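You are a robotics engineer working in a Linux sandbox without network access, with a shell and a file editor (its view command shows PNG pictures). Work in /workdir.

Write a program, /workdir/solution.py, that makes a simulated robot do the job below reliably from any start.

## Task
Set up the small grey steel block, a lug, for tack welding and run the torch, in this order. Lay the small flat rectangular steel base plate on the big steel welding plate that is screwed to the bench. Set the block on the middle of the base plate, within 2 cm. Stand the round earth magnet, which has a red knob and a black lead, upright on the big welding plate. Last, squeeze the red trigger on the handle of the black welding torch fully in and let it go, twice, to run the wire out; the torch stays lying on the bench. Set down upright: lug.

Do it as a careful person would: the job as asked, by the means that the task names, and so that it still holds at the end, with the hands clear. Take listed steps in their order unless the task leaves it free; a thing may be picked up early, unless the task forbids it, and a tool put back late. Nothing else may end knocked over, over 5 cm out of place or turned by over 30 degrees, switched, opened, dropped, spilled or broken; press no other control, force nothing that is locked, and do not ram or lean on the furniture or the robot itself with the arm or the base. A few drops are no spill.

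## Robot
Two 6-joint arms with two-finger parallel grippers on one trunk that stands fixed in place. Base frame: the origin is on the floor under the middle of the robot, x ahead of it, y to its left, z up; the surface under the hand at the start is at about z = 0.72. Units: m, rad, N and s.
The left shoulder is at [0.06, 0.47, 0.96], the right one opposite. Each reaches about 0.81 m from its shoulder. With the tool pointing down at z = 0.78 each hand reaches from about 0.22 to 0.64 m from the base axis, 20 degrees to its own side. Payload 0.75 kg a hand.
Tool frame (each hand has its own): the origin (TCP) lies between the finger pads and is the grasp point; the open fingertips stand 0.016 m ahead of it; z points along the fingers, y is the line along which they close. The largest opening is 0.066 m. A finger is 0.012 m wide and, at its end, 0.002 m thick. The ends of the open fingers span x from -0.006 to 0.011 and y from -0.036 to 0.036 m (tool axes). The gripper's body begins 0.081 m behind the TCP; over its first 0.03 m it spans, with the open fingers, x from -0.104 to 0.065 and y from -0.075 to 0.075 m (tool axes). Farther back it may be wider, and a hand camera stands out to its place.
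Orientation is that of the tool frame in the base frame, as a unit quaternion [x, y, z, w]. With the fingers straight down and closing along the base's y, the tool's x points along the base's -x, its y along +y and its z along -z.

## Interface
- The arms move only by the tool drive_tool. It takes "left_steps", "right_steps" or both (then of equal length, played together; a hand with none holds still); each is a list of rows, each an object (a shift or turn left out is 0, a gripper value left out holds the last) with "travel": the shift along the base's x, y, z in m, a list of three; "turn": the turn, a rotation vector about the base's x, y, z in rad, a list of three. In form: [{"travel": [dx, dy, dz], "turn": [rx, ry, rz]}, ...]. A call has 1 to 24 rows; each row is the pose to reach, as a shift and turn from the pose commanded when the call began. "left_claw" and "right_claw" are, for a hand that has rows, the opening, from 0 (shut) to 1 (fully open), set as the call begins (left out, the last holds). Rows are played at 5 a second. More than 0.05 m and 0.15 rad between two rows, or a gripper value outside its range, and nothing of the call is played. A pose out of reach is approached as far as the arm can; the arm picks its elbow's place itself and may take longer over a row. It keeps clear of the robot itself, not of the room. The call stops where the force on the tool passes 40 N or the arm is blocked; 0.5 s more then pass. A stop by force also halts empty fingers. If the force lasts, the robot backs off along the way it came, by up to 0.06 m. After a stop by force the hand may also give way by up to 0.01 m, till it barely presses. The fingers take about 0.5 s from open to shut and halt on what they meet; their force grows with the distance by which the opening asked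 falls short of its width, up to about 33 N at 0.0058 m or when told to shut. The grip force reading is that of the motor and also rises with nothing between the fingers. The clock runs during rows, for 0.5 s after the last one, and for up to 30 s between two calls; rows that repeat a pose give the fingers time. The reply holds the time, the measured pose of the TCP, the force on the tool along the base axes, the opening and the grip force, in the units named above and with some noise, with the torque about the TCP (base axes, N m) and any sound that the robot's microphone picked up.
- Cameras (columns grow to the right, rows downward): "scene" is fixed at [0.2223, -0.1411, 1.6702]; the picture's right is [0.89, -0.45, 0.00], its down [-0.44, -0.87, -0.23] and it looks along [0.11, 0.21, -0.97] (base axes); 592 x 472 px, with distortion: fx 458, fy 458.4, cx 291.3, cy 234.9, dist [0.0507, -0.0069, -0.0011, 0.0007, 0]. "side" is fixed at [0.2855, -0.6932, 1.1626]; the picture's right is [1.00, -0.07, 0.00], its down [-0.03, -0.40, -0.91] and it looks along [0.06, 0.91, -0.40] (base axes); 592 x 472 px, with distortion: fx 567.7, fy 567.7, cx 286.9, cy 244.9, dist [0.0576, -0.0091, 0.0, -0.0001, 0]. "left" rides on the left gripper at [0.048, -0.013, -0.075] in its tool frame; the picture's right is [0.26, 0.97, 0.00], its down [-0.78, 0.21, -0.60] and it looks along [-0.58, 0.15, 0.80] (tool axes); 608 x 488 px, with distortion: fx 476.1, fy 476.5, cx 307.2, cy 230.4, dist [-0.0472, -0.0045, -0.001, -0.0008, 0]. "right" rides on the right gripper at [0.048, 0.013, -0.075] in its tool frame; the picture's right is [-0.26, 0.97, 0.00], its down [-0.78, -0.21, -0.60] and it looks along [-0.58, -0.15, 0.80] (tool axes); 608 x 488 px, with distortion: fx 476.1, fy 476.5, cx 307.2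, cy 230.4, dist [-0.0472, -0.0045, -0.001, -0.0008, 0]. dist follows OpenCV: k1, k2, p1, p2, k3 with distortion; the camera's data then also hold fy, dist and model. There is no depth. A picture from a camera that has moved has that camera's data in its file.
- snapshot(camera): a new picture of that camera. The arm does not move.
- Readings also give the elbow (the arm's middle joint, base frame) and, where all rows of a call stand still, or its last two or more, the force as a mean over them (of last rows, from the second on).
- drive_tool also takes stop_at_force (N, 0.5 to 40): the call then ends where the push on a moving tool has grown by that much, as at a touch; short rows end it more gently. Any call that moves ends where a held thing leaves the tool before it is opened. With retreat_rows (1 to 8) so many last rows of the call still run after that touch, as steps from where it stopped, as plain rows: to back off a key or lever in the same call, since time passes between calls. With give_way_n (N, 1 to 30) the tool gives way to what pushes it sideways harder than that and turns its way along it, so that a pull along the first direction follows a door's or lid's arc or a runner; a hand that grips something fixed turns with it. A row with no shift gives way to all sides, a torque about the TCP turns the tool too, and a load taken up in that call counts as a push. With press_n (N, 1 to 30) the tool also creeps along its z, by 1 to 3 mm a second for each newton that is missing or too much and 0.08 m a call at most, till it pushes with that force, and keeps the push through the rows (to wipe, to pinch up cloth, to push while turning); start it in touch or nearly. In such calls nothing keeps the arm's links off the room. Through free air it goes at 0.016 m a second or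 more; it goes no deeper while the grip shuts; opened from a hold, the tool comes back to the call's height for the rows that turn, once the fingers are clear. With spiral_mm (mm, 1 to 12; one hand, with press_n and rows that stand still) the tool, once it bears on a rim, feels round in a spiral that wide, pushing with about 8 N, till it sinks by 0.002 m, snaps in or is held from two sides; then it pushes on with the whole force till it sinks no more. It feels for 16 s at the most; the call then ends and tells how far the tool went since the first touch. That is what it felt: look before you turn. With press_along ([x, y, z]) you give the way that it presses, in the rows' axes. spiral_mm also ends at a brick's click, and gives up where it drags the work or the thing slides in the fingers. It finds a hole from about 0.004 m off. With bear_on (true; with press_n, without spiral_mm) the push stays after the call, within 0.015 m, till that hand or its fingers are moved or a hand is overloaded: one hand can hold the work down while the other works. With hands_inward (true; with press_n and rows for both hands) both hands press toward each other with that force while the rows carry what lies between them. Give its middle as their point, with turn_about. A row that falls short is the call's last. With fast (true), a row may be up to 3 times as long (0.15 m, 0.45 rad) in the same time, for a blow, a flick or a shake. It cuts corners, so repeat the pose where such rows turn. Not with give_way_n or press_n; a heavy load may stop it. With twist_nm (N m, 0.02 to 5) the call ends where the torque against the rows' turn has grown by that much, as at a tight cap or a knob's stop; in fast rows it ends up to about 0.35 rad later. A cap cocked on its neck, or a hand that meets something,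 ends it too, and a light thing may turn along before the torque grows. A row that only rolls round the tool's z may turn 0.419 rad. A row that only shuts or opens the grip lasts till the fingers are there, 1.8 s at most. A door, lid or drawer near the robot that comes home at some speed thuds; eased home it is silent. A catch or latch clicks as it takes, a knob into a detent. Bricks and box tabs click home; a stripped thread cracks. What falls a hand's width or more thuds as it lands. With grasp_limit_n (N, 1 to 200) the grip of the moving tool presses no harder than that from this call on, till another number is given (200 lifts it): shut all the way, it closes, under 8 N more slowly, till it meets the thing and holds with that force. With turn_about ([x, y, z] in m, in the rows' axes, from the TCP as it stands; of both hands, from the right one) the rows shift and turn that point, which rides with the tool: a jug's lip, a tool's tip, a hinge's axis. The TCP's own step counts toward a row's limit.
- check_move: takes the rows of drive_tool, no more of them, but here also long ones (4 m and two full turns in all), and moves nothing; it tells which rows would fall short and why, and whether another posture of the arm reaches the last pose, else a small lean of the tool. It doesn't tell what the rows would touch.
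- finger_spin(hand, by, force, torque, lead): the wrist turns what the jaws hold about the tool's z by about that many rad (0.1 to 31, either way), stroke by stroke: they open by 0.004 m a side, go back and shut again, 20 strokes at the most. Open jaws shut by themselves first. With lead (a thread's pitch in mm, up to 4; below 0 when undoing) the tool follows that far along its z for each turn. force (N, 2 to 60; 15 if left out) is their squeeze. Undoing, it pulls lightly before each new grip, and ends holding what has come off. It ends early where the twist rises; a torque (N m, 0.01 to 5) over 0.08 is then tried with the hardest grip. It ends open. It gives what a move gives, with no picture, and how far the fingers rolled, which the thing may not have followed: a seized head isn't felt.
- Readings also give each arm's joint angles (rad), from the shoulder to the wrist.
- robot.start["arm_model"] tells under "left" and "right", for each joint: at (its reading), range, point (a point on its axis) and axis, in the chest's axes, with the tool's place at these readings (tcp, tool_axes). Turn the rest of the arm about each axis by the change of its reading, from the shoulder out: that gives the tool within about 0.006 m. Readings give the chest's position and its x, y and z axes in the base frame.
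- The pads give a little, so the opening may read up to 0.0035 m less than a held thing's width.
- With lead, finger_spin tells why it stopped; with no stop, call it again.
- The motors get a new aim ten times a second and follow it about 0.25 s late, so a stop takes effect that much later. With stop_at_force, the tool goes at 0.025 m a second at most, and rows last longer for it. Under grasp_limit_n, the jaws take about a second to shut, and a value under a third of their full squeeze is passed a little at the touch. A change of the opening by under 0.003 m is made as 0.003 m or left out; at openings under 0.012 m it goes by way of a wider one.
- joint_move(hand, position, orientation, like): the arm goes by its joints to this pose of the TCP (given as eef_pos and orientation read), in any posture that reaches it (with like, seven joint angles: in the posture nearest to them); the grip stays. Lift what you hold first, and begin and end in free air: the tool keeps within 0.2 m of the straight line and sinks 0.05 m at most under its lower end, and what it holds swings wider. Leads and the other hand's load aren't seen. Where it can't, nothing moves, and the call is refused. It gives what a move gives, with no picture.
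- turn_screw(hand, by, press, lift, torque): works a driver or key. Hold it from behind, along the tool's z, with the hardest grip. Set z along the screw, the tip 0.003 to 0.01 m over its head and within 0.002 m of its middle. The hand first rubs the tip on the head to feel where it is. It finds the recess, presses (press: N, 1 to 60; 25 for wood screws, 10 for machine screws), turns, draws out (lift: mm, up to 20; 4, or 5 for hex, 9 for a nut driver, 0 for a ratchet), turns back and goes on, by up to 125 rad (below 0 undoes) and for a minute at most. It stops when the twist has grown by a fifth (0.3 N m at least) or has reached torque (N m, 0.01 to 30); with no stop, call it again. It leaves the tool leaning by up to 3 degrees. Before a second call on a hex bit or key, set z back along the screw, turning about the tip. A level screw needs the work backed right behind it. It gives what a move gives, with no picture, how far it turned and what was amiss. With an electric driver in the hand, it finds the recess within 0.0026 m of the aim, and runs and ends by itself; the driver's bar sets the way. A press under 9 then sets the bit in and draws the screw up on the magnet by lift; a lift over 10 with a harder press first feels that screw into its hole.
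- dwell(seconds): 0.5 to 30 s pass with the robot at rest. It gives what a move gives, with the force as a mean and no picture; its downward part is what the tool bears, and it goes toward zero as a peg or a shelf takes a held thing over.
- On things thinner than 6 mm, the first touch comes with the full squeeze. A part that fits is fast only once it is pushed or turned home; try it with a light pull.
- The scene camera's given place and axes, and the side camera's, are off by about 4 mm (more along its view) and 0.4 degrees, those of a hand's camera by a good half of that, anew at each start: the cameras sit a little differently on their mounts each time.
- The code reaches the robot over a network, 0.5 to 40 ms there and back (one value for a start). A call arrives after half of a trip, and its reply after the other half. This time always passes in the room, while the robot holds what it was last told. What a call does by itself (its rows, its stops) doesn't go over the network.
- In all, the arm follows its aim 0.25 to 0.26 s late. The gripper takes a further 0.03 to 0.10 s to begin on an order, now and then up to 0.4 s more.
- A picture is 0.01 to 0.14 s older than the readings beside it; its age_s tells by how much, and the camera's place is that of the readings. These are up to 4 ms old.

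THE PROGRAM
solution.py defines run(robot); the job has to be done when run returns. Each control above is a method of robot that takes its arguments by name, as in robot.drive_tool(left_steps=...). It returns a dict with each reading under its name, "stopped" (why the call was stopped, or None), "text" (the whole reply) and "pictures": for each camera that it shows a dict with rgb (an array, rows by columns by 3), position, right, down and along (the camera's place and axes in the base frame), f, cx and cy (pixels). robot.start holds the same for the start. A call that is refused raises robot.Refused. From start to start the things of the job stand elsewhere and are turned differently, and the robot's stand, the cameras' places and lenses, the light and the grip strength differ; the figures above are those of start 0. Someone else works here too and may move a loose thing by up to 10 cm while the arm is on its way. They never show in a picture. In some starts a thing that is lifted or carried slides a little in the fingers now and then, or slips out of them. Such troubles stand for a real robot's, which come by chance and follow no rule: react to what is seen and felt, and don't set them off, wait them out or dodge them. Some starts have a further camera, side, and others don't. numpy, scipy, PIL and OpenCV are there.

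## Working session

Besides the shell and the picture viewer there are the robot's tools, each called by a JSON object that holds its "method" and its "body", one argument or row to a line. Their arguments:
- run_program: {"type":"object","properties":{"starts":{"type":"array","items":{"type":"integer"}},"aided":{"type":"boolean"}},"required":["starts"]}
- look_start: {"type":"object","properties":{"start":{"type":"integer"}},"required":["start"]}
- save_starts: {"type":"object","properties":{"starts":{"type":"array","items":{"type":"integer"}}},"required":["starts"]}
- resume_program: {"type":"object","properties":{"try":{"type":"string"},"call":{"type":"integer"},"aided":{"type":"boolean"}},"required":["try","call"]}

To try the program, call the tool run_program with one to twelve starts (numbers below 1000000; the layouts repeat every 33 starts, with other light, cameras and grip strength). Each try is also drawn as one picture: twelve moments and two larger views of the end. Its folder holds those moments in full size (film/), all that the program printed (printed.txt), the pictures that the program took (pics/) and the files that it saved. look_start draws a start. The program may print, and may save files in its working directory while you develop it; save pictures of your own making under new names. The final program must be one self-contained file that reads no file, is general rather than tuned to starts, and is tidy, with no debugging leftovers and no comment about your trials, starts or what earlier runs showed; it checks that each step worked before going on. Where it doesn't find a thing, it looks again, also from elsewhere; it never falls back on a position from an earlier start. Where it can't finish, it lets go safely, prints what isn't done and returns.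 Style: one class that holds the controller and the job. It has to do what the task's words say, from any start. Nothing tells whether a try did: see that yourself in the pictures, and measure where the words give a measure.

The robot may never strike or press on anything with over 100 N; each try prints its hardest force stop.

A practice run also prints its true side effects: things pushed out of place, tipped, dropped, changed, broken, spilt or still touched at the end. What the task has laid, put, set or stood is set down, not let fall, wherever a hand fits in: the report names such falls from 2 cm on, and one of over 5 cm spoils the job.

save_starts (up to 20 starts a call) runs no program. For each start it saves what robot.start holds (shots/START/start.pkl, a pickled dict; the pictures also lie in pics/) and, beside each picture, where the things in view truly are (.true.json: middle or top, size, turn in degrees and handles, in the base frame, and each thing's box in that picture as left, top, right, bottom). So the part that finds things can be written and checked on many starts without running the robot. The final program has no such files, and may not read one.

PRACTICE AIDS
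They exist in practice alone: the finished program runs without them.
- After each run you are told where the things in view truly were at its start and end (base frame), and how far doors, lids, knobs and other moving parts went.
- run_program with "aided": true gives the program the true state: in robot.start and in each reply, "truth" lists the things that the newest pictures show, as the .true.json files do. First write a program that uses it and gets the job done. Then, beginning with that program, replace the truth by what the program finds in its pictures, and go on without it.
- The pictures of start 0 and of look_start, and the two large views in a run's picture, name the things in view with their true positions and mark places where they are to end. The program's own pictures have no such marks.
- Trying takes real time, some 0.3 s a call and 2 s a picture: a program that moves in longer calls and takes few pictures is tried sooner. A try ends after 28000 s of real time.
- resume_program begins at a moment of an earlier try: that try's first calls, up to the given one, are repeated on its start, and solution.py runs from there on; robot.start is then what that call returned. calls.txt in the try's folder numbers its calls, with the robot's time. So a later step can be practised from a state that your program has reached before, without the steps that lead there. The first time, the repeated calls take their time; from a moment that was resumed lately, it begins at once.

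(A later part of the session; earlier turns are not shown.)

```bash
cd /workdir/dev; wc -l p1.py p1b.py p2.py p3.py dbg0.py; cat p1.py p1b.py
```

```text
  360 p1.py
   75 p1b.py
  289 p2.py
  593 p3.py
   74 dbg0.py
 1391 total
"""Set up a lug for tack welding and run the torch, with a two-armed robot.

The scene camera gives the rough places of things; the hand cameras guide every grasp.
A hand's pose is written (x, y, z, yaw, lean): yaw turns the hand about the vertical, and
lean tips the fingers forward about the line along which they close.
"""
import itertools
from types import SimpleNamespace

import cv2
import numpy as np
from scipy.spatial.transform import Rotation

BENCH_Z = 0.72
UP = np.array([0.0, 0.0, 1.0])

# Sizes of the things (length, width, height).
WELDING_PLATE = (0.40, 0.30, 0.012)
BASE_PLATE = (0.10, 0.06, 0.008)
LUG = (0.04, 0.02, 0.03)
LUG_FALLEN = ((0.04, 0.03, 0.02), (0.03, 0.02, 0.04))   # on its side, and on its end
LUGS = (LUG, *LUG_FALLEN)
MAGNET = (0.05, 0.05, 0.046)
TORCH_HANDLE = (0.055, 0.042, 0.03)   # the part of the handle that bears the trigger
PLATE_Z = BENCH_Z + WELDING_PLATE[2]

# The gripper, in the tool frame.
OPENING = 0.066
FINGER_OUTLINE = np.array([[0.0165, 0.0481, -0.020], [0.0091, 0.0331, 0.016],
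                           [-0.0013, 0.0330, 0.016], [-0.0133, 0.0361, -0.020]])
FINGER_ROOT = np.array([[0.027, 0.063, -0.05], [0.027, 0.037, -0.05], [-0.024, 0.037, -0.05]])


# ---------------------------------------------------------------- geometry

def about(axis, angle):
    """Rotation matrices about the x (0), y (1) or z (2) axis; angle may be an array."""
    angle = np.asarray(angle, float)
    i, j = (axis + 1) % 3, (axis + 2) % 3
    out = np.zeros(angle.shape + (3, 3))
    out[..., axis, axis] = 1
    out[..., i, i] = out[..., j, j] = np.cos(angle)
    out[..., j, i] = np.sin(angle)
    out[..., i, j] = -np.sin(angle)
    return out


def rotation(vector):
    return Rotation.from_rotvec(vector).as_matrix()


def wrap(angle, period=2 * np.pi):
    return (angle + period / 2) % period - period / 2


def thing_at(xy, z, yaw, size):
    """A thing whose foot has its middle at (xy, z) and whose length points along yaw."""
    return SimpleNamespace(foot=np.array([xy[0], xy[1], z], float), yaw=float(yaw), size=size)


def to_base(thing, points):
    return np.asarray(points, float) @ about(2, thing.yaw).T + thing.foot


def to_local(thing, points):
    return (np.asarray(points, float) - thing.foot) @ about(2, thing.yaw)


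def corners(xs, ys, zs):
    return np.array([[x, y, z] for x in xs for y in ys for z in zs], float)


def nearest_first(points, near):
    return points[np.linalg.norm(points - near, axis=1).argsort()]


def top_face(size):
    return corners((-size[0] / 2, size[0] / 2), (-size[1] / 2, size[1] / 2), (size[2],))


def circles(*rings):
    """Points on level circles, each given as (radius, height)."""
    angle = np.linspace(0, 2 * np.pi, 36, endpoint=False)
    return np.vstack([np.c_[r * np.cos(angle), r * np.sin(angle), np.full(36, z)]
                      for r, z in rings])


def on_steel(thing):
    return thing.foot[2] > BENCH_Z + 0.006


def shows_by_lines(thing):
    """A lug that stands on steel has that steel's tint, and shows only by its edges."""
    return on_steel(thing) and thing.size in LUGS


def coloured_parts(thing):
    """The convex, evenly coloured parts by which a thing is seen: (colour, points)."""
    size = thing.size
    if size == MAGNET:
        return [("red", circles((0.016, 0.032), (0.016, 0.042), (0.012, 0.046)))]
    if size == TORCH_HANDLE:
        return [("red", corners((-0.026, 0.026), (-0.0207, -0.0143), (0.012, 0.020))),
                ("teal", corners((-0.022, 0.028), (0.0, 0.010), (0.030,)))]
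    top = top_face(size)
    if shows_by_lines(thing):
        return [("lines", top), ("lines", np.vstack([top, top * [1, 1, 0]]))]
    return [("any" if on_steel(thing) else "steel", top)]


# ---------------------------------------------------------------- pictures

def make_view(picture):
    """A picture with its camera; `usable` marks the pixels that nothing known hides."""
    axes = np.array([picture["right"], picture["down"], picture["along"]], float).T
    rgb = np.asarray(picture["rgb"], np.float32)
    usable = np.zeros(rgb.shape[:2], np.uint8)
    usable[3:-3, 3:-3] = 1
    matrix = np.array([[picture["f"], 0, picture["cx"]],
                       [0, picture.get("fy", picture["f"]), picture["cy"]], [0, 0, 1]], float)
    return SimpleNamespace(rgb=rgb, usable=usable, matrix=matrix,
                           dist=np.array(picture.get("dist", [0] * 5), float),
                           pos=np.array(picture["position"], float),
                           rot=Rotation.from_matrix(axes).as_matrix())


def project(view, points):
    """Pixels of points; those behind the camera land far outside the picture."""
    local = (np.asarray(points, float) - view.pos) @ view.rot
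    depth = np.maximum(local[..., 2], 0.002)
    x, y = local[..., 0] / depth, local[..., 1] / depth
    k1, k2, p1, p2, k3 = view.dist
    r2 = x * x + y * y
    near = np.minimum(r2, 1.5)
    gain = 1 + near * (k1 + near * (k2 + near * k3))
    inside = r2 < 1.5
    xd = x * gain + inside * (2 * p1 * x * y + p2 * (r2 + 2 * x * x))
    yd = y * gain + inside * (p1 * (r2 + 2 * y * y) + 2 * p2 * x * y)
    pixels = np.stack([xd, yd], -1) * np.diag(view.matrix)[:2] + view.matrix[:2, 2]
    return np.where(local[..., 2:] > 0.002, pixels, pixels + 1e4 * (np.abs(pixels) < 1e3))


def rays(view, pixels):
    """The directions in which these pixels look."""
    flat = cv2.undistortPoints(np.asarray(pixels, float).reshape(-1, 1, 2), view.matrix, view.dist)
    return np.c_[flat.reshape(-1, 2), np.ones(len(flat))] @ view.rot.T


def on_level(view, pixels, z):
    """The points at height z that these pixels show."""
    ways = rays(view, pixels)
    return view.pos + ways * ((z - view.pos[2]) / np.minimum(ways[:, 2:], -1e-3))


def sample(image, pixels):
    pixels = np.asarray(pixels, np.float32)
    return cv2.remap(image, pixels[..., 0], pixels[..., 1], cv2.INTER_LINEAR,
                     borderMode=cv2.BORDER_CONSTANT)


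def hide(view, points, margin):
    """Mark the convex hull of these points as hidden, and `margin` pixels round it."""
    ahead = (points - view.pos) @ view.rot[:, 2] > 0.004
    if ahead.sum() >= 3:
        pixels = np.clip(project(view, points[ahead]), -8000, 8000)
        hull = cv2.convexHull(pixels.round().astype(np.int32))
        cv2.fillConvexPoly(view.usable, hull, 0)
        cv2.polylines(view.usable, [hull], True, 0, 2 * margin + 1)


def tint(view, colour):
    """How strongly each pixel has this colour, whatever the brightness of the light.

    Steel is more violet than the bench, and the small parts more so than the welding plate.
    """
    r, g, b = np.log(cv2.GaussianBlur(view.rgb, (0, 0), 1.0) + 6).transpose(2, 0, 1)
    if colour == "steel":
        return b + 0.5 * r - 1.5 * g
    if colour == "red":
        return r - g - np.maximum(g - b, 0) * 1.3
    return np.minimum(g, b) - r


def edge_image(view, colour):
    """An image that is higher on a part of this colour than round it, with unbiased edges."""
    r, g, b = cv2.GaussianBlur(view.rgb, (0, 0), 1.0).transpose(2, 0, 1)
    if colour == "steel":
        ratio = (b + 6) / ((r + g) / 2 + 6)
        bench = np.percentile(ratio[(g > np.median(g)) & (r < 1.25 * g)], 30)
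        return b - bench * (r + g) / 2
    if colour == "red":
        return r - 1.6 * g + 0.5 * b
    if colour == "teal":
        return (g + b) / 2 - r
    if colour == "lines":
        return 100 * np.log((r + g + b) / 3 + 20)
    return -(r + g + b) / 3


def outline(view, points, closed=True):
    """Points along the outline of a convex part (or an open line), and their outward normals."""
    pixels = project(view, points)
    if closed:
        order = cv2.convexHull(pixels.astype(np.float32), returnPoints=False).ravel()
        pairs = zip(order, np.roll(order, -1))
    else:
        pairs = zip(range(len(points) - 1), range(1, len(points)))
    along, normals = [], []
    for i, j in pairs:
        side = pixels[j] - pixels[i]
        length = np.linalg.norm(side) + 1e-9
        normal = np.array([side[1], -side[0]]) / length
        normal *= np.sign(normal @ (pixels[i] - pixels.mean(0)))
        count = int(np.clip(length / 3, 1, 60))
        end = min(0.5, 4 / length)
        along += [points[i] + (points[j] - points[i]) * t for t in np.linspace(end, 1 - end, count)]
        normals += [normal] * count
    return np.array(along), np.array(normals)


def moved_view(view, pivot, change):
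    """The view with its camera shifted by change[:3] and turned about pivot by change[3:]."""
    turn = rotation(change[3:])
    return SimpleNamespace(**{**vars(view), "rot": turn @ view.rot,
                              "pos": pivot + change[:3] + turn @ (view.pos - pivot)})


def find_edges(view, image, pixels, normals, reach, either_way):
    """For each outline pixel: the distance along its normal to the best edge, and its strength."""
    steps = np.arange(-reach - 1, reach + 1.01, 0.5)
    line = pixels[:, None] + steps[:, None] * normals[:, None]
    tangent = normals[:, None, ::-1] * [1, -1]
    profile = sum(sample(image, line + k * tangent) for k in (-2, 0, 2)) / 3
    free = sample(view.usable, line) > 0
    fall = (profile[:, :-4] - profile[:, 4:]) * (free[:, :-4] & free[:, 4:])
    fall, steps = np.abs(fall) if either_way else fall, steps[2:-2]
    best = (fall * (1 - 0.3 * (steps / reach) ** 2))[:, 1:-1].argmax(1) + 1
    before, peak, after = (fall[np.arange(len(best)), best + k] for k in (-1, 0, 1))
    fine = np.clip(0.5 * (before - after) / np.minimum(before - 2 * peak + after, -1e-6), -1, 1)
    return steps[best] + 0.5 * fine, peak, free[:, len(steps) // 2 + 2]


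def fit_camera(view, parts, pivot, spread, reaches, closed=True):
    """Move the camera until the outlines of parts (colour, points) lie on edges of the picture.

    `spread` is the expected size of each of the six changes, `reaches` the search distances
    in pixels. Returns the change, and the share of the unhidden outline that lies on an edge.
    """
    images = {colour: edge_image(view, colour) for colour, _ in parts}
    change, share = np.zeros(6), 0.0
    for reach in reaches:
        now = moved_view(view, pivot, change)
        found = []
        for colour, shape in parts:
            points, normals = outline(now, shape, closed)
            pixels = project(now, points)
            offset, strength, seen = find_edges(view, images[colour], pixels, normals, reach,
                                                colour in ("any", "lines"))
            if seen.sum() >= 4:
                weight = np.clip(strength / max(np.percentile(strength[seen], 60), 1.0), 0, 1) ** 2
                clear = np.minimum(strength / 10, 1) if colour == "lines" else np.ones(len(seen))
                goal = pixels + offset[:, None] * normals
                found.append(np.c_[points, normals, goal, weight, clear][seen])
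        if not found:
            return change, 0.0
        points, normals, goal, rest = np.split(np.vstack(found), [3, 5, 7], axis=1)
        weight, clear = rest.T

        def misses(trial):
            return ((project(moved_view(view, pivot, trial), points) - goal) * normals).sum(1)

        for width in np.array([0.6, 0.4, 0.25, 0.25]) * reach:
            miss = misses(change)
            slope = np.stack([misses(change + step) - miss for step in np.eye(6) * 1e-5], 1) / 1e-5
            trust = weight / (1 + (miss / width) ** 2) ** 2 * min(1, 30 / len(miss)) / width
            normal = slope.T * trust @ slope + np.diag(1 / spread ** 2)
            change = change - np.linalg.solve(normal, slope.T * trust @ miss + change / spread ** 2)
        share = np.mean((np.abs(misses(change)) < 1.5) & (weight > 0.08)) * clear.mean()
    return change, share


def sharpness(view):
    """How sharp a line runs through each pixel, up to 1; soft shadows do not count."""
    light = np.log(cv2.GaussianBlur(view.rgb.mean(2), (0, 0), 1.0) + 20)
    slope = np.hypot(*np.gradient(light - cv2.GaussianBlur(light, (0, 0), 3.0)))
    return np.minimum(slope / 0.012, 1)


def find_rectangles(view, like, radius, step, turns):
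    """Places round a steel box, at its level, where its top may be, as (score, thing).

    The score, up to 1, tells how well the steel's tint falls across all four sides,
    or, for a lug on steel, how well sharp lines run along them.
    """
    size, centre = like.size, to_base(like, [0, 0, like.size[2]])
    if shows_by_lines(like):
        image, band, taps = sharpness(view) / 0.35, 3, ((-3, -0.5), (0, 1), (3, -0.5))
    else:
        image = tint(view, "steel") / (0.035 if on_steel(like) else 0.1)
        band = max(3, round(min(0.28 * size[1], 0.014) / step)) | 1
        taps = ((-(band + 1) / 2, 1), ((band + 1) / 2, -1))
    half = int((radius + 0.7 * size[0]) / step)
    axis = np.arange(-half, half + 1) * step
    grid = np.stack([*np.meshgrid(axis, axis), np.zeros((len(axis),) * 2)], -1)
    pixels = project(view, grid + centre)
    free = sample(np.float32(view.usable & (view.rgb.mean(2) > 16)), pixels)
    flat = np.dstack([sample(image, pixels) * free, free])
    long, short = size[0] / 2 / step, size[1] / 2 / step
    found = []
    for yaw in turns:
        warp = cv2.getRotationMatrix2D((half, half), np.degrees(yaw), 1)
        turned = cv2.warpAffine(flat, warp, flat.shape[:2])
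        sides = []
        for dim, (away, length) in enumerate([(short, long), (long, short)]):
            box = (int(1.7 * length) | 1, band)
            strip = cv2.blur(turned, box[::-1] if dim else box, borderType=cv2.BORDER_CONSTANT)
            mean = np.where(strip[..., 1] > 0.3, strip[..., 0] / (strip[..., 1] + 1e-6), np.nan)
            sides += [sum(weight * np.roll(mean, sign * round(away + offset), dim)
                          for offset, weight in taps) for sign in (-1, 1)]
        sides = np.clip(sides, -1, 0.9 + 0.1 * np.tanh(sides))
        seen = np.isfinite(sides).sum(0)
        score = (np.nan_to_num(sides).sum(0) / (0.5 * seen + 2)
                 + np.nan_to_num(sides, nan=1).min(0) * seen / 4) / 2
        score[(seen < 3) | (np.hypot(grid[..., 0], grid[..., 1]) > radius)] = 0
        peaks = (score == cv2.dilate(score, np.ones((9, 9)))) & (score > 0.25)
        for row, column in np.argwhere(peaks):
            xy = centre + about(2, yaw) @ grid[row, column]
            found.append((float(score[row, column]), thing_at(xy, like.foot[2], yaw, size)))
    return found


def red_outlines(view):
    """The pixels round each red patch."""
    mask = ((tint(view, "red") > 0.5) & (view.usable > 0)).astype(np.uint8)
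    contours = cv2.findContours(mask, cv2.RETR_EXTERNAL, cv2.CHAIN_APPROX_NONE)[0]
    return [contour[:, 0] for contour in contours if len(contour) >= 8]


def red_patches(view, z):
    """The red patches, taken as lying at height z, as things of their apparent size."""
    patches = []
    for pixels in red_outlines(view):
        centre, (a, b), angle = cv2.minAreaRect(np.float32(on_level(view, pixels, z)[:, :2] * 1000))
        patches.append(thing_at(np.array(centre) / 1000, z, np.radians(angle + 90 * (a < b)),
                                (max(a, b) / 1000, min(a, b) / 1000, 0)))
    return patches


def fit_thing(view, thing, pivot, spread, reaches):
    """Refine a thing's place. What tilt and height it seems to have is the camera's error.

    Returns the thing, that error (a turn about pivot and a rise), and the outline's share.
    """
    parts = [(colour, to_base(thing, points)) for colour, points in coloured_parts(thing)]
    change, share = fit_camera(view, parts, pivot, np.array(spread), reaches)
    turn = rotation(change[3:])
    swing = np.arctan2(turn[1, 0] - turn[0, 1], turn[0, 0] + turn[1, 1])
    xy = pivot + about(2, -swing) @ (thing.foot - pivot - change[:3] * [1, 1, 0])
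    fitted = thing_at(xy, thing.foot[2], thing.yaw - swing, thing.size)
    return fitted, about(2, -swing) @ turn, change[2], share


def likeliest(found, least):
    """Of pairs (score, thing), the thing with the best score; None if that is too low."""
    score, thing = max(found, key=lambda pair: pair[0], default=(0, None))
    return thing if score > least else None


def find_welding_plate(view):
    """The welding plate, with its y pointing away from the robot; None if it is not seen."""
    like = thing_at((0.55, 0), BENCH_Z, 0, WELDING_PLATE)
    plate = likeliest(find_rectangles(view, like, 0.6, 0.006, np.radians(np.arange(0, 180, 3))), 0.5)
    if plate is not None:
        spread = (0.02, 0.02, 0.005, 0.003, 0.003, 0.1)
        plate = fit_thing(view, plate, plate.foot, spread, (6, 4, 2.5))[0]
        plate.yaw += np.pi * (to_local(plate, np.zeros(3))[1] > 0)
    return plate


def find_things(view, size, level, centre, radius):
    """Where things of this size seem to stand at this level, as (score up to 1, thing)."""
    if size == MAGNET:
        return [(1.15 - np.linalg.norm(np.subtract(patch.size[:2], (0.035, 0.032))) / 0.04,
                 thing_at(patch.foot, level, 0, size))
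                for patch in red_patches(view, level + 0.038)]
    if size != TORCH_HANDLE:
        step, turn = (0.003, 7.5) if size == BASE_PLATE else (0.002, 15)
        return find_rectangles(view, thing_at(centre, level, 0, size), radius, step,
                               np.radians(np.arange(0, 180, turn)))
    found, teal = [], tint(view, "teal")
    for patch, flip in itertools.product(red_patches(view, level + 0.018), (0, np.pi)):
        torch = thing_at(patch.foot, level, patch.yaw + flip, size)
        torch.foot = to_base(torch, [0, 0.018, 0])
        label = to_base(torch, corners((-0.012, 0, 0.012), (0.001, 0.005, 0.009), (0.03,)))
        labelled = min(sample(teal, project(view, label[None])).mean() / 0.12, 1)
        misfit = np.linalg.norm(np.subtract(patch.size[:2], (0.05, 0.008))) / 0.06
        found.append((0.2 + labelled - misfit, torch))
    return found


def search_near(view, thing, radius):
    """The likely places of a thing within a radius of where it was; a lug may have toppled."""
    size = thing.size
    if size in (MAGNET, TORCH_HANDLE):
        middle = to_base(thing, [0, 0, 0.038] if size == MAGNET else [0, -0.016, 0.02])
        found = []
        for pixels in red_outlines(view):
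            ray = rays(view, cv2.minAreaRect(pixels)[0])[0]
            foot = thing.foot + view.pos + ray * (ray @ (middle - view.pos)) / (ray @ ray) - middle
            if np.linalg.norm(foot - thing.foot) < radius:
                found.append((cv2.contourArea(pixels), thing_at(foot, foot[2], thing.yaw, size)))
        return [likeliest(found, 0)]
    sizes, swing = ((BASE_PLATE,), 16) if size == BASE_PLATE else (LUGS, 88)
    turns = thing.yaw + np.radians(np.arange(-swing, swing + 1, 4))
    found = [pair for other in sizes for pair in find_rectangles(
        view, thing_at(thing.foot, thing.foot[2], 0, other), radius, 0.001, turns)]
    if shows_by_lines(thing):
        return [box for _, box in sorted(found, key=lambda pair: -pair[0])[:10]]
    return [likeliest([(score - 0.15 * (box.size != size), box) for score, box in found],
                      0.42 if on_steel(thing) else 0.25)]


def closer_look(view, thing, pivot, radius):
    """The thing as a hand's camera shows it, with that camera's tilt and rise; None if not there."""
    by_lines = shows_by_lines(thing)
    radius = max(radius, 0.012 * by_lines, 0.025 * (thing.size == MAGNET))
    spread = (0.01, 0.01, 0.006, 0.03, 0.03, 0.001 if thing.size == MAGNET else 0.1)
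    fits = []
    for guess in filter(None, search_near(view, thing, radius) if radius else [thing]):
        seen, turn, rise, share = fit_thing(view, guess, pivot, spread,
                                            (10, 5, 3) if by_lines else (24, 12, 6, 3))
        rise -= seen.foot[2] - thing.foot[2]
        seen.foot[2] = thing.foot[2]
        fits.append((share - 0.05 * (seen.size != thing.size), (seen, turn, rise)))
    return likeliest(fits, 0.47)
```

```bash
cd /workdir/dev; cat p2.py
```

```text
# ---------------------------------------------------------------- arms and planning

HANDS = ("left", "right")
SHOULDER = {"left": np.array([0.06, 0.47, 0.96]), "right": np.array([0.06, -0.47, 0.96])}
UPPER_ARM, FOREARM, WRIST = 0.3059, 0.300, 0.1997
JOINT_LOW = np.array([-2.6, -2.8, 0.65, -2.6, 0.25, -2.95])
JOINT_HIGH = np.array([2.6, -0.21, 2.75, 2.6, 2.1, 2.95])
LIFT, ELBOW = 1, 2   # the joints that raise the upper arm and bend the elbow
STRETCHED = 1.25     # an elbow that is bent less than this
PARKED = {"left": np.array([0.0, 0.21, 0.97, -1.8, 0.0]),
          "right": np.array([0.0, -0.21, 0.97, 1.8, 0.0])}

# Boxes to keep clear of, as x, y and z ranges: the robot's platform in the base frame; the
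# grinder, its rest, post and buttons, the pot, the welder and the hand tools from the middle
# of the welding plate (x to the right along it, y away from the robot); the torch in its frame.
PLATFORM = ((-0.3, 0.18), (-0.6, 0.6), (0.78, 0.84))
FIXTURES = (((0.365, 0.62), (0.035, 0.35), (0, 0.19)),
            ((0.363, 0.43), (-0.02, 0.035), (0.1, 0.115)),
            ((0.425, 0.438), (0.008, 0.025), (0, 0.11)),
            ((0.46, 0.545), (0.0, 0.045), (0, 0.065)),
            ((0.25, 0.36), (0.17, 0.28), (0, 0.105)),
            ((0.73, 1.1), (-0.04, 0.4), (0, 0.28)),
            ((-0.36, -0.22), (-0.16, 0.11), (0, 0.04)),
            ((0.0, 0.16), (0.18, 0.26), (0, 0.04)))
TORCH = (((-0.04, 0.12), (-0.021, 0.021), (0, 0.03)),
         ((-0.11, -0.04), (-0.005, 0.015), (0, 0.022)),
         ((-0.19, -0.11), (-0.075, 0.015), (0, 0.022)))

YAWS = np.radians(np.arange(0, 360, 10))
LEANS = np.radians(np.arange(-30, 51, 10))
STAGES = corners(np.arange(0.28, 0.62, 0.03), np.arange(-0.2, 0.25, 0.03), (BENCH_Z,))
LOOKOUTS = corners((0.28, 0.5), np.linspace(-0.4, 0.4, 5), (BENCH_Z,))
MIDDLE = np.array([0.35, 0, BENCH_Z])   # of the bench within reach
PLATE_SPOTS = corners(np.linspace(-0.15, 0.15, 4), (-0.1, 0, 0.1), (WELDING_PLATE[2],))


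def tool_axes(poses):
    return about(2, poses[..., 3]) @ about(1, np.pi - poses[..., 4])


def joint_angles(hand, place, axes):
    """Waist, shoulder, elbow, forearm roll, wrist pitch and wrist roll for these tool poses."""
    reach = place - WRIST * axes[..., 2] - SHOULDER[hand]
    span = np.linalg.norm(reach, axis=-1)
    waist, rise = np.arctan2(reach[..., 1], reach[..., 0]), np.arcsin(reach[..., 2] / span)
    upper, fore = (np.arccos(np.clip((a * a + span ** 2 - b * b) / (2 * a * span), -1, 1))
                   for a, b in ((UPPER_ARM, FOREARM), (FOREARM, UPPER_ARM)))
    w = about(1, rise - fore) @ about(2, -waist) @ axes @ about(1, -np.pi / 2)
    return np.stack([waist, -rise - upper, upper + fore, np.arctan2(w[..., 1, 0], -w[..., 2, 0]),
                     np.arccos(np.clip(w[..., 0, 0], -1, 1)),
                     np.arctan2(w[..., 0, 1], w[..., 0, 2])], -1)


def tool_pose(hand, q):
    """The tool's place and axes at these joint angles."""
    upper = about(2, q[..., 0]) @ about(1, q[..., 1])
    fore = upper @ about(1, q[..., 2])
    axes = (fore @ about(0, q[..., 3]) @ about(1, q[..., 4]) @ about(0, q[..., 5])
            @ about(1, np.pi / 2))
    return (SHOULDER[hand] + UPPER_ARM * upper[..., 0] + FOREARM * fore[..., 0]
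            + WRIST * axes[..., 2]), axes


def step_between(hand, start, end):
    """The tool's shift and turn from one set of joint angles to another."""
    (origin, place), (before, after) = tool_pose(hand, np.array([start, end]))
    return place - origin, Rotation.from_matrix(after @ before.T).as_rotvec()


def friction_lag(q, stickiness):
    """How far each joint trails its order; the shoulder's lag grows with the wrist's reach."""
    reach = UPPER_ARM * np.cos(q[LIFT]) + FOREARM * np.cos(q[LIFT] + q[ELBOW])
    return np.array([0.002, stickiness * max(reach, 0.25), 0.0065, 0.001, 0.002, 0.002])


def pose_of(place, axes):
    yaw = np.arctan2(-axes[0, 1], axes[1, 1])
    return np.r_[place, yaw, np.arctan2(axes[:2, 2] @ [np.cos(yaw), np.sin(yaw)], -axes[2, 2])]


def backed(pose, distance, aside=0.0):
    """The pose drawn back along the fingers, and shifted toward the camera's side."""
    moved = np.array(pose, float)
    moved[..., :3] += tool_axes(moved) @ np.array([aside, 0, -distance])
    return moved


def raised(pose, height):
    return pose + np.array([0, 0, height, 0, 0])


def path_through(hand, stops, stride):
    """Poses a stride apart from stop to stop, ending gently.

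    The wrist swings round the shoulder, so the arm is nowhere more stretched than at a stop.
    """
    stops = np.array(stops, float)
    offset = backed(stops, WRIST)[:, :2] - SHOULDER[hand][:2]
    bearing = np.arctan2(offset[:, 1], offset[:, 0])
    polar = np.c_[np.hypot(*offset.T), bearing, stops[:, 2], wrap(stops[:, 3] - bearing), stops[:, 4]]
    rows = []
    for a, b in zip(polar, polar[1:]):
        d = b - a
        shift = np.linalg.norm([d[0], d[1] * max(a[0], b[0]), d[2]])
        turn = np.hypot(d[1] + d[3], d[4])
        count = int(np.ceil(max(shift / stride, turn / 0.12, 1e-6)))
        rows += [a + d * (k + 1) / count for k in range(count)]
    rows.insert(-1, b - 0.3 * d / count)
    radius, bearing, z, yaw, lean = np.array(rows).T
    path = np.c_[radius * np.cos(bearing), radius * np.sin(bearing), z, yaw + bearing, lean]
    path[:, :2] += SHOULDER[hand][:2] + WRIST * tool_axes(path)[:, :2, 2]
    return path


def in_turns(start, end, bend):
    """Steps between two sets of joint angles, each with the joint that moves alone, if any.

    In a stretched arm the friction of shoulder and elbow together reads as a force that would
    stop it. So they move in turns, with the shoulder always on the raised side of the way
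    and the elbow going by no more than `bend` at a time.
    """
    if min(start[ELBOW], end[ELBOW]) > STRETCHED:
        return [(end, None)]
    way = np.linspace(start, end, 2 + int(abs(end - start)[ELBOW] / bend))
    rising, steps = end[LIFT] < start[LIFT], []
    for a, b in zip(way, way[1:]):
        middle = np.array(a if rising else b)
        middle[LIFT] = min(a[LIFT], b[LIFT])
        steps += zip((middle, b), (LIFT, ELBOW) if rising else (ELBOW, LIFT))
    return steps


def gripper_balls(hand):
    """Balls (x, y, z, radius) in the tool frame that cover the gripper; the fingers come first."""
    fingers = [(0.003, side * y, z, r) for side in (-1, 1) for y, z, r in
               ((0.034, 0.011, 0.005), (0.038, -0.005, 0.01), (0.042, -0.025, 0.016),
                (0.049, -0.055, 0.025))]
    rail = [(0, y, -0.088, 0.022) for y in (-0.058, -0.02, 0.02, 0.058)]
    camera = (0.052, -0.013 if hand == "left" else 0.013, -0.082, 0.02)
    body = [(-0.095, 0, -0.112, 0.03), (-0.055, 0, -0.115, 0.032)]
    return np.array(fingers + rail + [camera] + body + [(0, 0, z, 0.04) for z in (-0.13, -0.2)])


def extent(thing):
    """The thing as an obstacle: its frame and its box."""
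    length, width, height = thing.size
    return thing, ((-length / 2, length / 2), (-width / 2, width / 2), (0, height))


def higher_than(level, obstacles):
    return [(frame, box) for frame, box in obstacles if frame.foot[2] + box[2][1] > level + 0.003]


def distance_to(obstacles, points):
    """How far each point is from the nearest obstacle."""
    nearest = np.ones(np.shape(points)[:-1])
    for frame, box in obstacles:
        low, high = np.array(box).T
        local = to_local(frame, points)
        nearest = np.minimum(nearest, np.linalg.norm(local - np.clip(local, low, high), axis=-1))
    return nearest


def awkwardness(hand, poses, obstacles, load=np.zeros((0, 4))):
    """The cost of each pose: it grows near a joint's limit or an obstacle, and is infinite there."""
    axes = tool_axes(poses)
    q = joint_angles(hand, poses[..., :3], axes)
    margin = np.minimum(q - JOINT_LOW, JOINT_HIGH - q)
    cost = np.where(margin.min(-1) > 0, (np.clip(1 - margin / 0.4, 0, 1) ** 2).sum(-1), np.inf)
    cost += 8 * np.maximum(STRETCHED - q[..., ELBOW], 0) ** 2
    possible = np.isfinite(cost)
    balls = np.vstack([gripper_balls(hand), load])
    centres = poses[possible][:, None, :3] + balls[:, :3] @ axes[possible].swapaxes(1, 2)
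    gaps = distance_to(obstacles, centres) - balls[:, 3]
    over_bench = (centres[..., 2] - balls[:, 3] - BENCH_Z)[:, 8:len(balls) - len(load)]
    gap = np.minimum(gaps.min(1), over_bench.min(1))
    cost[possible] += np.where(gap > 0.004, 3 * np.clip(1 - gap / 0.025, 0, 1) ** 2, np.inf)
    return cost


def grip_of(size):
    """How a thing is held: how far ahead of the TCP and how high on it, the turns of the hand
    against its length that fit with their costs, and the cost of leaning."""
    turns = np.full(len(YAWS), np.inf)
    if size == MAGNET:
        return 0.004, 0.037, np.zeros(len(YAWS)), 1.0
    turns[::18] = 0
    if size == BASE_PLATE:
        return 0.014, 0.002, turns, 8.0
    if size == TORCH_HANDLE:
        return 0.012, 0.015, turns, 3.0
    if size == LUG_FALLEN[0]:
        return 0.012, 0.011, np.roll(turns, 9), 0.5
    if size == LUG_FALLEN[1]:
        return 0.012, 0.022, turns, 0.5
    turns[9::18] = 0.5
    return 0.007, 0.023, turns, 2.0


def grasp_pose(size, foot, yaw, lean):
    """The hand's pose on a thing that stands at foot; the last three may be arrays."""
    depth, height = grip_of(size)[:2]
    angles = np.stack(np.broadcast_arrays(foot[..., 0], yaw, lean)[1:], -1)
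    axes = about(2, angles[..., 0]) @ about(1, np.pi - angles[..., 1])
    lift = height + (0.005 * np.abs(np.sin(angles[..., 1:])) if size == BASE_PLATE else 0)
    return np.concatenate([foot + lift * UP - axes @ np.array([0.004, 0, depth]), angles], -1)


def grasp_costs(hand, size, feet, yaws, room):
    """The cost of holding a thing at each foot, by yaw and lean of the hand.

    `room` holds the obstacles, and the poses at which something has gone wrong before.
    """
    feet = np.reshape(feet, (-1, 1, 1, 3))
    obstacles = higher_than(feet[..., 2].max(), room.obstacles)
    poses = grasp_pose(size, feet, yaws[:, None], LEANS)
    cost = awkwardness(hand, poses, obstacles) + grip_of(size)[3] * LEANS ** 2
    possible = np.isfinite(cost)
    cost[possible] += 0.3 * awkwardness(hand, backed(poses[possible], 0.05), obstacles)
    for failed_hand, failed in room.failures:
        apart = wrap(poses - failed) / [0.018, 0.018, 0.018, 0.6, 0.4]
        cost += 1.5 * (failed_hand == hand) * np.exp(-(apart ** 2).sum(-1))
    return cost


def place_costs(hand, size, feet, room, erect):
    """The cost of setting a thing down at each foot, by yaw and by the lean at which it was taken.

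    A fallen lug is stood up by taking it at the least lean and setting it down at the greatest.
    """
    cost = grasp_costs(hand, LUG if erect else size, feet, YAWS, room)
    return np.where(LEANS == LEANS[0], cost[..., -1:], np.inf) if erect else cost


def best_transfer(thing, feet, prices, room, erect=False):
    """The easiest way to take a thing and set it down at one of these feet.

    `prices` is the cost of the thing ending at each foot with each of YAWS.
    """
    turn_costs = grip_of(thing.size)[2]
    best = SimpleNamespace(cost=np.inf)
    for hand in HANDS:
        picks = grasp_costs(hand, thing.size, thing.foot, thing.yaw + YAWS, room)[0]
        picks = picks + turn_costs[:, None]
        places = place_costs(hand, thing.size, feet, room, erect)
        for turn, lean in np.argwhere(np.isfinite(picks)):
            swing = np.abs(wrap(YAWS - thing.yaw - YAWS[turn]))
            total = picks[turn, lean] + places[..., lean] + np.roll(prices, turn, 1) + 0.2 * swing
            spot, yaw = np.unravel_index(total.argmin(), total.shape)
            if total[spot, yaw] < best.cost:
                goal = thing_at(feet[spot], feet[spot][2], YAWS[yaw] - YAWS[turn],
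                                LUG if erect else thing.size)
                best = SimpleNamespace(cost=total[spot, yaw], hand=hand, goal=goal, turn=YAWS[turn],
                                       lean=LEANS[lean], last_lean=LEANS[-1 if erect else lean])
    return best


def onward_costs(size, stages, feet, prices, room, erect):
    """What it costs to bring a thing on to one of these feet from each stage and each of YAWS."""
    turn_costs = grip_of(size)[2]
    onward = np.full((len(stages), len(YAWS)), np.inf)
    for hand in HANDS:
        places = place_costs(hand, size, feet, room, erect) + prices.min(1)[:, None, None]
        whole = (grasp_costs(hand, size, stages, YAWS, room) + places.min((0, 1))).min(-1)
        for turn in np.flatnonzero(np.isfinite(turn_costs)):
            onward = np.minimum(onward, np.roll(whole, -turn, 1) + turn_costs[turn])
    return onward


def best_route(hand, start, goal, obstacles, load=np.zeros((0, 4))):
    """The stops from start to goal: up, across and down, as low as the obstacles let it be.

    A load is kept above the higher of its two places, and may be drawn back as it is lifted.
    """
    heights, behind = (0, 0.015, 0.035, 0.06, 0.1, 0.16), -np.r_[about(2, start[3])[:, 0], 0, 0]
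    least = 0.03 + np.maximum([goal[2] - start[2], start[2] - goal[2]], 0) if len(load) else (0, 0)
    routes, climb = [], 30 if len(load) else 8
    for up, down, back in itertools.product(heights, heights, (0, 0.05, 0.09) if len(load) else (0,)):
        stops = [start, raised(start, least[0] + up) + back * behind,
                 raised(goal, least[1] + down), goal]
        path = path_through(hand, stops, 0.015)
        away = np.minimum(*(np.linalg.norm(path[:, :3] - end[:3], axis=1) for end in (start, goal)))
        cost = np.where(away > 0.03, awkwardness(hand, path, obstacles, load),
                        awkwardness(hand, path, obstacles))
        worst = np.sort(np.minimum(cost, 30))[-5:].mean()
        routes.append((worst + climb * (up + down) + 3 * back, stops))
    return min(routes, key=lambda route: route[0])[1][1:]
```

```bash
cd /workdir/dev; sed -n 1,320p p3.py
```

```text
# ---------------------------------------------------------------- the job

GRIP_WIDTHS = {BASE_PLATE: (0.0555, 0.0615), MAGNET: (0.027, 0.034)}
NAMES = {TORCH_HANDLE: "torch", MAGNET: "earth magnet", BASE_PLATE: "base plate", LUG: "lug"}
STEPS = {BASE_PLATE: "laying the base plate on the welding plate",
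         LUG: "setting the lug on the middle of the base plate",
         MAGNET: "standing the earth magnet on the welding plate",
         TORCH_HANDLE: "squeezing the torch's trigger twice"}
ROUNDS = 20   # of looking and acting, before the job is given up


class Setback(Exception):
    """A move or a grasp went wrong; the job lets go, looks again and tries anew."""


class Job:
    """Drives the arms, watches the bench and works through the steps."""

    def __init__(self, robot):
        self.robot, self.reading = robot, robot.start
        self.arms = {}
        for hand in HANDS:
            place, axes = self.read_pose(hand)
            view = make_view(robot.start["pictures"][hand])
            mount = (axes.T @ (view.pos - place), axes.T @ view.rot)
            self.arms[hand] = SimpleNamespace(
                joints=joint_angles(hand, place, axes), side=np.zeros(6), lead=np.zeros(6),
                stickiness=0.044, tilt=np.eye(3), rise=0.0, given_mount=mount, mount=mount,
                mount_share=0.6, parked=False, at_work=False, taken_at=None)
        self.plate = None
        self.things, self.last_seen = {}, {}
        self.done = set()
        self.squeezes = 0
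        self.attempt = None   # the hand at work and the pose that it is making for
        self.failures = []    # the attempts that ended in a setback

    # ---- moving

    def read_pose(self, hand):
        return (np.array(self.reading[f"{hand}_eef_pos"]),
                Rotation.from_quat(self.reading[f"{hand}_orientation"]).as_matrix())

    def true_pose(self, hand):
        """The reading, less the errors of height and tilt that the hand's camera has shown."""
        place, axes = self.read_pose(hand)
        return place + self.arms[hand].rise * UP, self.arms[hand].tilt @ axes

    def pose(self, hand):
        return pose_of(*self.true_pose(hand))

    def aim(self, hand):
        """The pose that the hand strives for: its own in free air, a deeper one in touch."""
        arm = self.arms[hand]
        place, axes = tool_pose(hand, arm.joints)
        return pose_of(place + arm.rise * UP, arm.tilt @ axes)

    def width(self, hand):
        return self.reading[f"{hand}_width"]

    def play(self, hand, rows, **options):
        """One call of drive_tool; the last row is repeated so that the arm comes to rest."""
        steps = [{"travel": list(map(float, travel)), "turn": list(map(float, turn))}
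                 for travel, turn in rows + rows[-1:]]
        try:
            self.reading = self.robot.drive_tool(**{f"{hand}_steps": steps}, **options)
            trouble = self.reading["stopped"]
        except self.robot.Refused as refusal:
            trouble = f"was refused a move: {refusal}"
        if trouble:
            arm = self.arms[hand]
            arm.joints = joint_angles(hand, *self.read_pose(hand))
            arm.side, arm.lead, arm.at_work = np.zeros(6), np.zeros(6), True
            raise Setback(f"the {hand} hand {trouble}")

    def orders_for(self, hand, path, bend):
        """The joint angles to order along a path, with each joint led by its friction.

        A joint that rests is eased first, so that it offsets the friction of the one that moves.
        """
        arm = self.arms[hand]
        stickiness = arm.stickiness * (1 if arm.taken_at is None else 1.15)

        def order():
            return arm.joints + arm.lead * friction_lag(arm.joints, stickiness)

        orders = [order()]
        for target in joint_angles(hand, path[:, :3] - arm.rise * UP, arm.tilt.T @ tool_axes(path)):
            for q, alone in in_turns(arm.joints, target, bend):
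                change = q - arm.joints
                arm.side = np.clip(arm.side + change / 0.002, -1, 1)
                lead = arm.side.copy()
                if alone:
                    resting = LIFT + ELBOW - alone
                    arm.lead[resting] = lead[resting] = 0.7 * arm.side[alone]
                    orders.append(order())
                arm.joints, arm.lead = q, lead
                travel, turn = np.linalg.norm(step_between(hand, orders[-1], order()), axis=1)
                count = 1 + int(max(travel / 0.045, turn / 0.14,
                                    abs(change[ELBOW]) / (0.03 * max(q[ELBOW], 0.6) ** 2)))
                orders += list(np.linspace(orders[-1], order(), count + 1)[1:])
                orders += [order()] * bool(alone)
        return orders

    def drive(self, hand, stops, touching=False, stride=0.03):
        """Go through these stops, and learn the shoulder's friction from short, free moves.

        In free air the next move starts from the reading, so that errors do not add up;
        in touch it starts from the aim, so that the push stays.
        """
        arm = self.arms[hand]
        arm.parked = False
        first, first_side = arm.joints, arm.side
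        path = path_through(hand, [self.aim(hand), *stops], stride)
        orders = self.orders_for(hand, path, min(3 * stride, 0.05))
        for begin in range(0, len(orders) - 1, 23):
            self.play(hand, [step_between(hand, orders[begin], order)
                             for order in orders[begin + 1:begin + 24]])
        if not touching:
            last, arm.joints = arm.joints, joint_angles(hand, *self.read_pose(hand))
            if arm.taken_at is None and np.abs(last - first).max() < 0.2:
                lag = ((last - arm.joints) * (arm.side - first_side))[LIFT]
                arm.stickiness = np.clip(arm.stickiness + 0.25 * lag, 0.025, 0.06)

    def move(self, hand, goal, within=np.inf, stride=0.02):
        """Go straight to a pose in free air, and correct until it is met within a distance."""
        places = []
        for _ in range(3):
            self.drive(hand, [goal], stride=stride)
            places.append(self.pose(hand)[:3])
            miss = np.linalg.norm(places[-1] - goal[:3])
            if miss < within:
                return
        if miss > max(0.006, np.linalg.norm(places[-1] - places[0])):
            raise Setback(f"something is in the way of the {hand} hand")

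    def travel(self, hand, goal):
        """Take the empty hand to a pose, over whatever is in the way; the other one is parked."""
        for other in HANDS:
            if other != hand:
                self.park(other)
        self.drive(hand, best_route(hand, self.aim(hand), goal, self.obstacles()))

    def park(self, hand):
        """Fold an arm over the platform, where it hides nothing of the bench."""
        arm = self.arms[hand]
        if not arm.parked:
            arm.tilt, arm.rise = np.eye(3), 0.0
            self.drive(hand, best_route(hand, self.aim(hand), PARKED[hand], self.obstacles()))
            arm.parked = True

    def set_fingers(self, hand, opening):
        """Open (1) or shut (0) the fingers, and give them time; returns their width."""
        self.play(hand, [(np.zeros(3), np.zeros(3))] * 3, **{f"{hand}_claw": opening})
        return self.width(hand)

    def touch_down(self, hand, goal):
        """Lower the hand to a pose, and on until something bears it or a magnet snaps on."""
        try:
            self.drive(hand, [raised(goal, 0.008)], touching=True, stride=0.008)
            for _ in range(14):
                before = self.pose(hand)[2]
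                self.drive(hand, [raised(self.aim(hand), -0.005)], touching=True)
                height = self.pose(hand)[2]
                push = before - self.aim(hand)[2]
                if before - height < 0.002 and push > (0.005 if height < goal[2] + 0.01 else 0.025):
                    return
        except Setback:
            if self.pose(hand)[2] < goal[2] + 0.02:
                return
            raise
        raise Setback("nothing was there to bear the hand")

    def let_go(self, hand):
        """Ease off the push, open the fingers and draw them back."""
        arm = self.arms[hand]
        holding, arm.taken_at = arm.taken_at is not None, None
        if holding:
            self.drive(hand, [raised(self.aim(hand), 0.002)], touching=True)
        self.set_fingers(hand, 1.0)
        self.move(hand, backed(self.pose(hand), 0.06), stride=0.012)
        arm.at_work = False

    def put_down(self, hand):
        """Set a held thing down on the free bench below it, or else where it was taken."""
        back = self.arms[hand].taken_at
        for count in range(3):
            here = self.pose(hand)
            goal = raised(here, back[2] - here[2])
            room = distance_to(self.obstacles() + [extent(self.plate)], np.r_[here[:2], BENCH_Z])
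            try:
                if count == 0 and room < 0.06:
                    goal = back
                    self.move(hand, raised(back, max(here[2] - back[2], 0.015)))
                self.touch_down(hand, goal)
                return
            except Setback as setback:
                print(f"Setback: {setback}.")

    def withdraw(self):
        """Set down whatever a hand still holds, take the hands off the work and park them."""
        for hand, arm in self.arms.items():
            if arm.taken_at is not None and self.width(hand) > 0.01:
                self.put_down(hand)
            if arm.at_work:
                self.let_go(hand)
        for hand in HANDS:
            self.park(hand)

    def obstacles(self, without=None):
        boxes = [(thing_at((0, 0), 0, 0, None), PLATFORM)]
        if self.plate is not None:
            boxes += [(self.plate, box) for box in FIXTURES]
        for kind, thing in self.things.items():
            if kind != without:
                boxes += [(thing, box) for box in TORCH] if kind == TORCH_HANDLE else [extent(thing)]
        return boxes

    def room(self, kind):
        """What a grasp of this thing has to keep clear of; the welding plate's rim counts mildly."""
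        rim = thing_at(self.plate.foot, BENCH_Z - 0.006, self.plate.yaw, WELDING_PLATE)
        return SimpleNamespace(obstacles=self.obstacles(kind) + [extent(rim)], failures=self.failures)

    # ---- looking

    def look(self, camera):
        """A new view; a hand's camera is placed by where it sees its own fingertips."""
        view = make_view(self.robot.snapshot(camera=camera)["pictures"][camera])
        if camera not in HANDS:
            return view
        arm, shut = self.arms[camera], (OPENING - self.width(camera)) / 2
        if shut < 0.0005:
            view.pos, view.rot = arm.given_mount
            fingers = [("dark", FINGER_OUTLINE * [1, side, 1]) for side in (-1, 1)]
            change, share = fit_camera(view, fingers, view.pos, np.repeat([0.003, 0.004], 3),
                                       (32, 16, 8, 4, 2.5), closed=False)
            if share > arm.mount_share:
                fitted = moved_view(view, view.pos, change)
                arm.mount, arm.mount_share = (fitted.pos, fitted.rot), share
        view.pos, view.rot = arm.mount
        for side in (-1, 1):
            hide(view, (np.vstack([FINGER_OUTLINE, FINGER_ROOT]) - [0, shut, 0]) * [1, side, 1], 5)
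        place, axes = self.true_pose(camera)
        view.pos, view.rot = place + axes @ view.pos, axes @ view.rot
        return view

    def sight(self, hand, thing, radius):
        """Find a thing again with the hand's camera, and learn how far off the hand's reading is.

        Returns the thing in that hand's own reckoning, or None.
        """
        arm = self.arms[hand]
        seen = closer_look(self.look(hand), thing, self.true_pose(hand)[0], radius)
        if seen is None:
            return None
        thing, turn, rise = seen
        arm.tilt, arm.rise = turn @ arm.tilt, arm.rise + rise
        return thing

    def expect(self, hand, thing, radius):
        """The same, for a thing that has to be there, and as it was."""
        seen = self.sight(hand, thing, radius)
        if seen is None or seen.size != thing.size or abs(wrap(seen.yaw - thing.yaw)) > 0.5:
            raise Setback("the hand does not see the thing as it was")
        return seen

    def visits(self, spot, distance, count):
        """Hold a hand's camera over a spot, each time from another side; yields that hand."""
        poses = np.stack(np.broadcast_arrays(*spot, YAWS[:, None], LEANS), -1)
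        poses = backed(poses, distance, 0.4 * distance)
        costs = np.array([awkwardness(hand, poses, self.obstacles()) + 3 * (LEANS + 0.2) ** 2
                          + np.abs(joint_angles(hand, poses[..., :3], tool_axes(poses))
                                   - arm.joints).sum(-1) / 20 for hand, arm in self.arms.items()])
        costs += 0.4 * np.sin(YAWS * len(self.failures))[:, None]   # new sides after a setback
        for _ in range(count if np.isfinite(costs.min()) else 0):
            hand, yaw, lean = np.unravel_index(costs.argmin(), costs.shape)
            costs += 2 * np.maximum(np.cos(YAWS - YAWS[yaw]), 0)[:, None]
            self.travel(HANDS[hand], poses[yaw, lean])
            yield HANDS[hand]

    def inspect(self, thing):
        """A thing as a hand sees it from close by, or None if it is not there.

        A lug by the base plate is measured from that plate, which cancels the hand's own error.
        """
        base, found = self.things.get(BASE_PLATE), None
        beside = shows_by_lines(thing) and np.linalg.norm(thing.foot - base.foot) < 0.11
        for hand in self.visits(thing.foot, 0.115, 2):
            mark = self.sight(hand, base, 0.04) if beside else None
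            error = mark.foot - base.foot if mark else np.zeros(3)
            guess = thing_at(thing.foot + error, thing.foot[2], thing.yaw, thing.size)
            seen = self.sight(hand, guess, 0.07)
            if seen:
                found = seen
                found.foot -= error
                if mark or not beside:
                    break
        if found and beside:
            on_base = np.all(np.abs(to_local(base, found.foot)[:2]) < np.array(BASE_PLATE[:2]) / 2)
            found.foot[2] = PLATE_Z + on_base * BASE_PLATE[2]
        return found

    def identify(self, kind, view, spot=None):
        """The likeliest place of a thing in a fixed camera's view, or in a hand's view of a spot."""
        known = self.obstacles()
        if kind in (BASE_PLATE, LUG):
            for frame, box in known:
                hide(view, to_base(frame, corners(*box)), 2 if spot is None else 25)
        centre, radius = ((0.42, 0), 0.55) if spot is None else (spot, 0.25)
        levels = (BENCH_Z,) if kind == LUG else (BENCH_Z, PLATE_Z)
        sizes = LUGS if kind == LUG and self.failures else (kind,)
        doubted = [pose[:2] for _, pose in self.failures if spot is None]
        found = []
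        for size, level in itertools.product(sizes, levels):
            for score, thing in find_things(view, size, level, centre, radius):
                over_plate = distance_to([extent(self.plate)], thing.foot) < 1e-6
                if (over_plate == on_steel(thing) and thing.foot[0] > PLATFORM[0][1]
                        and distance_to(known, thing.foot + 0.02 * UP) > 0.005):
                    doubts = sum(np.linalg.norm(xy - thing.foot[:2]) < 0.02 for xy in doubted)
```

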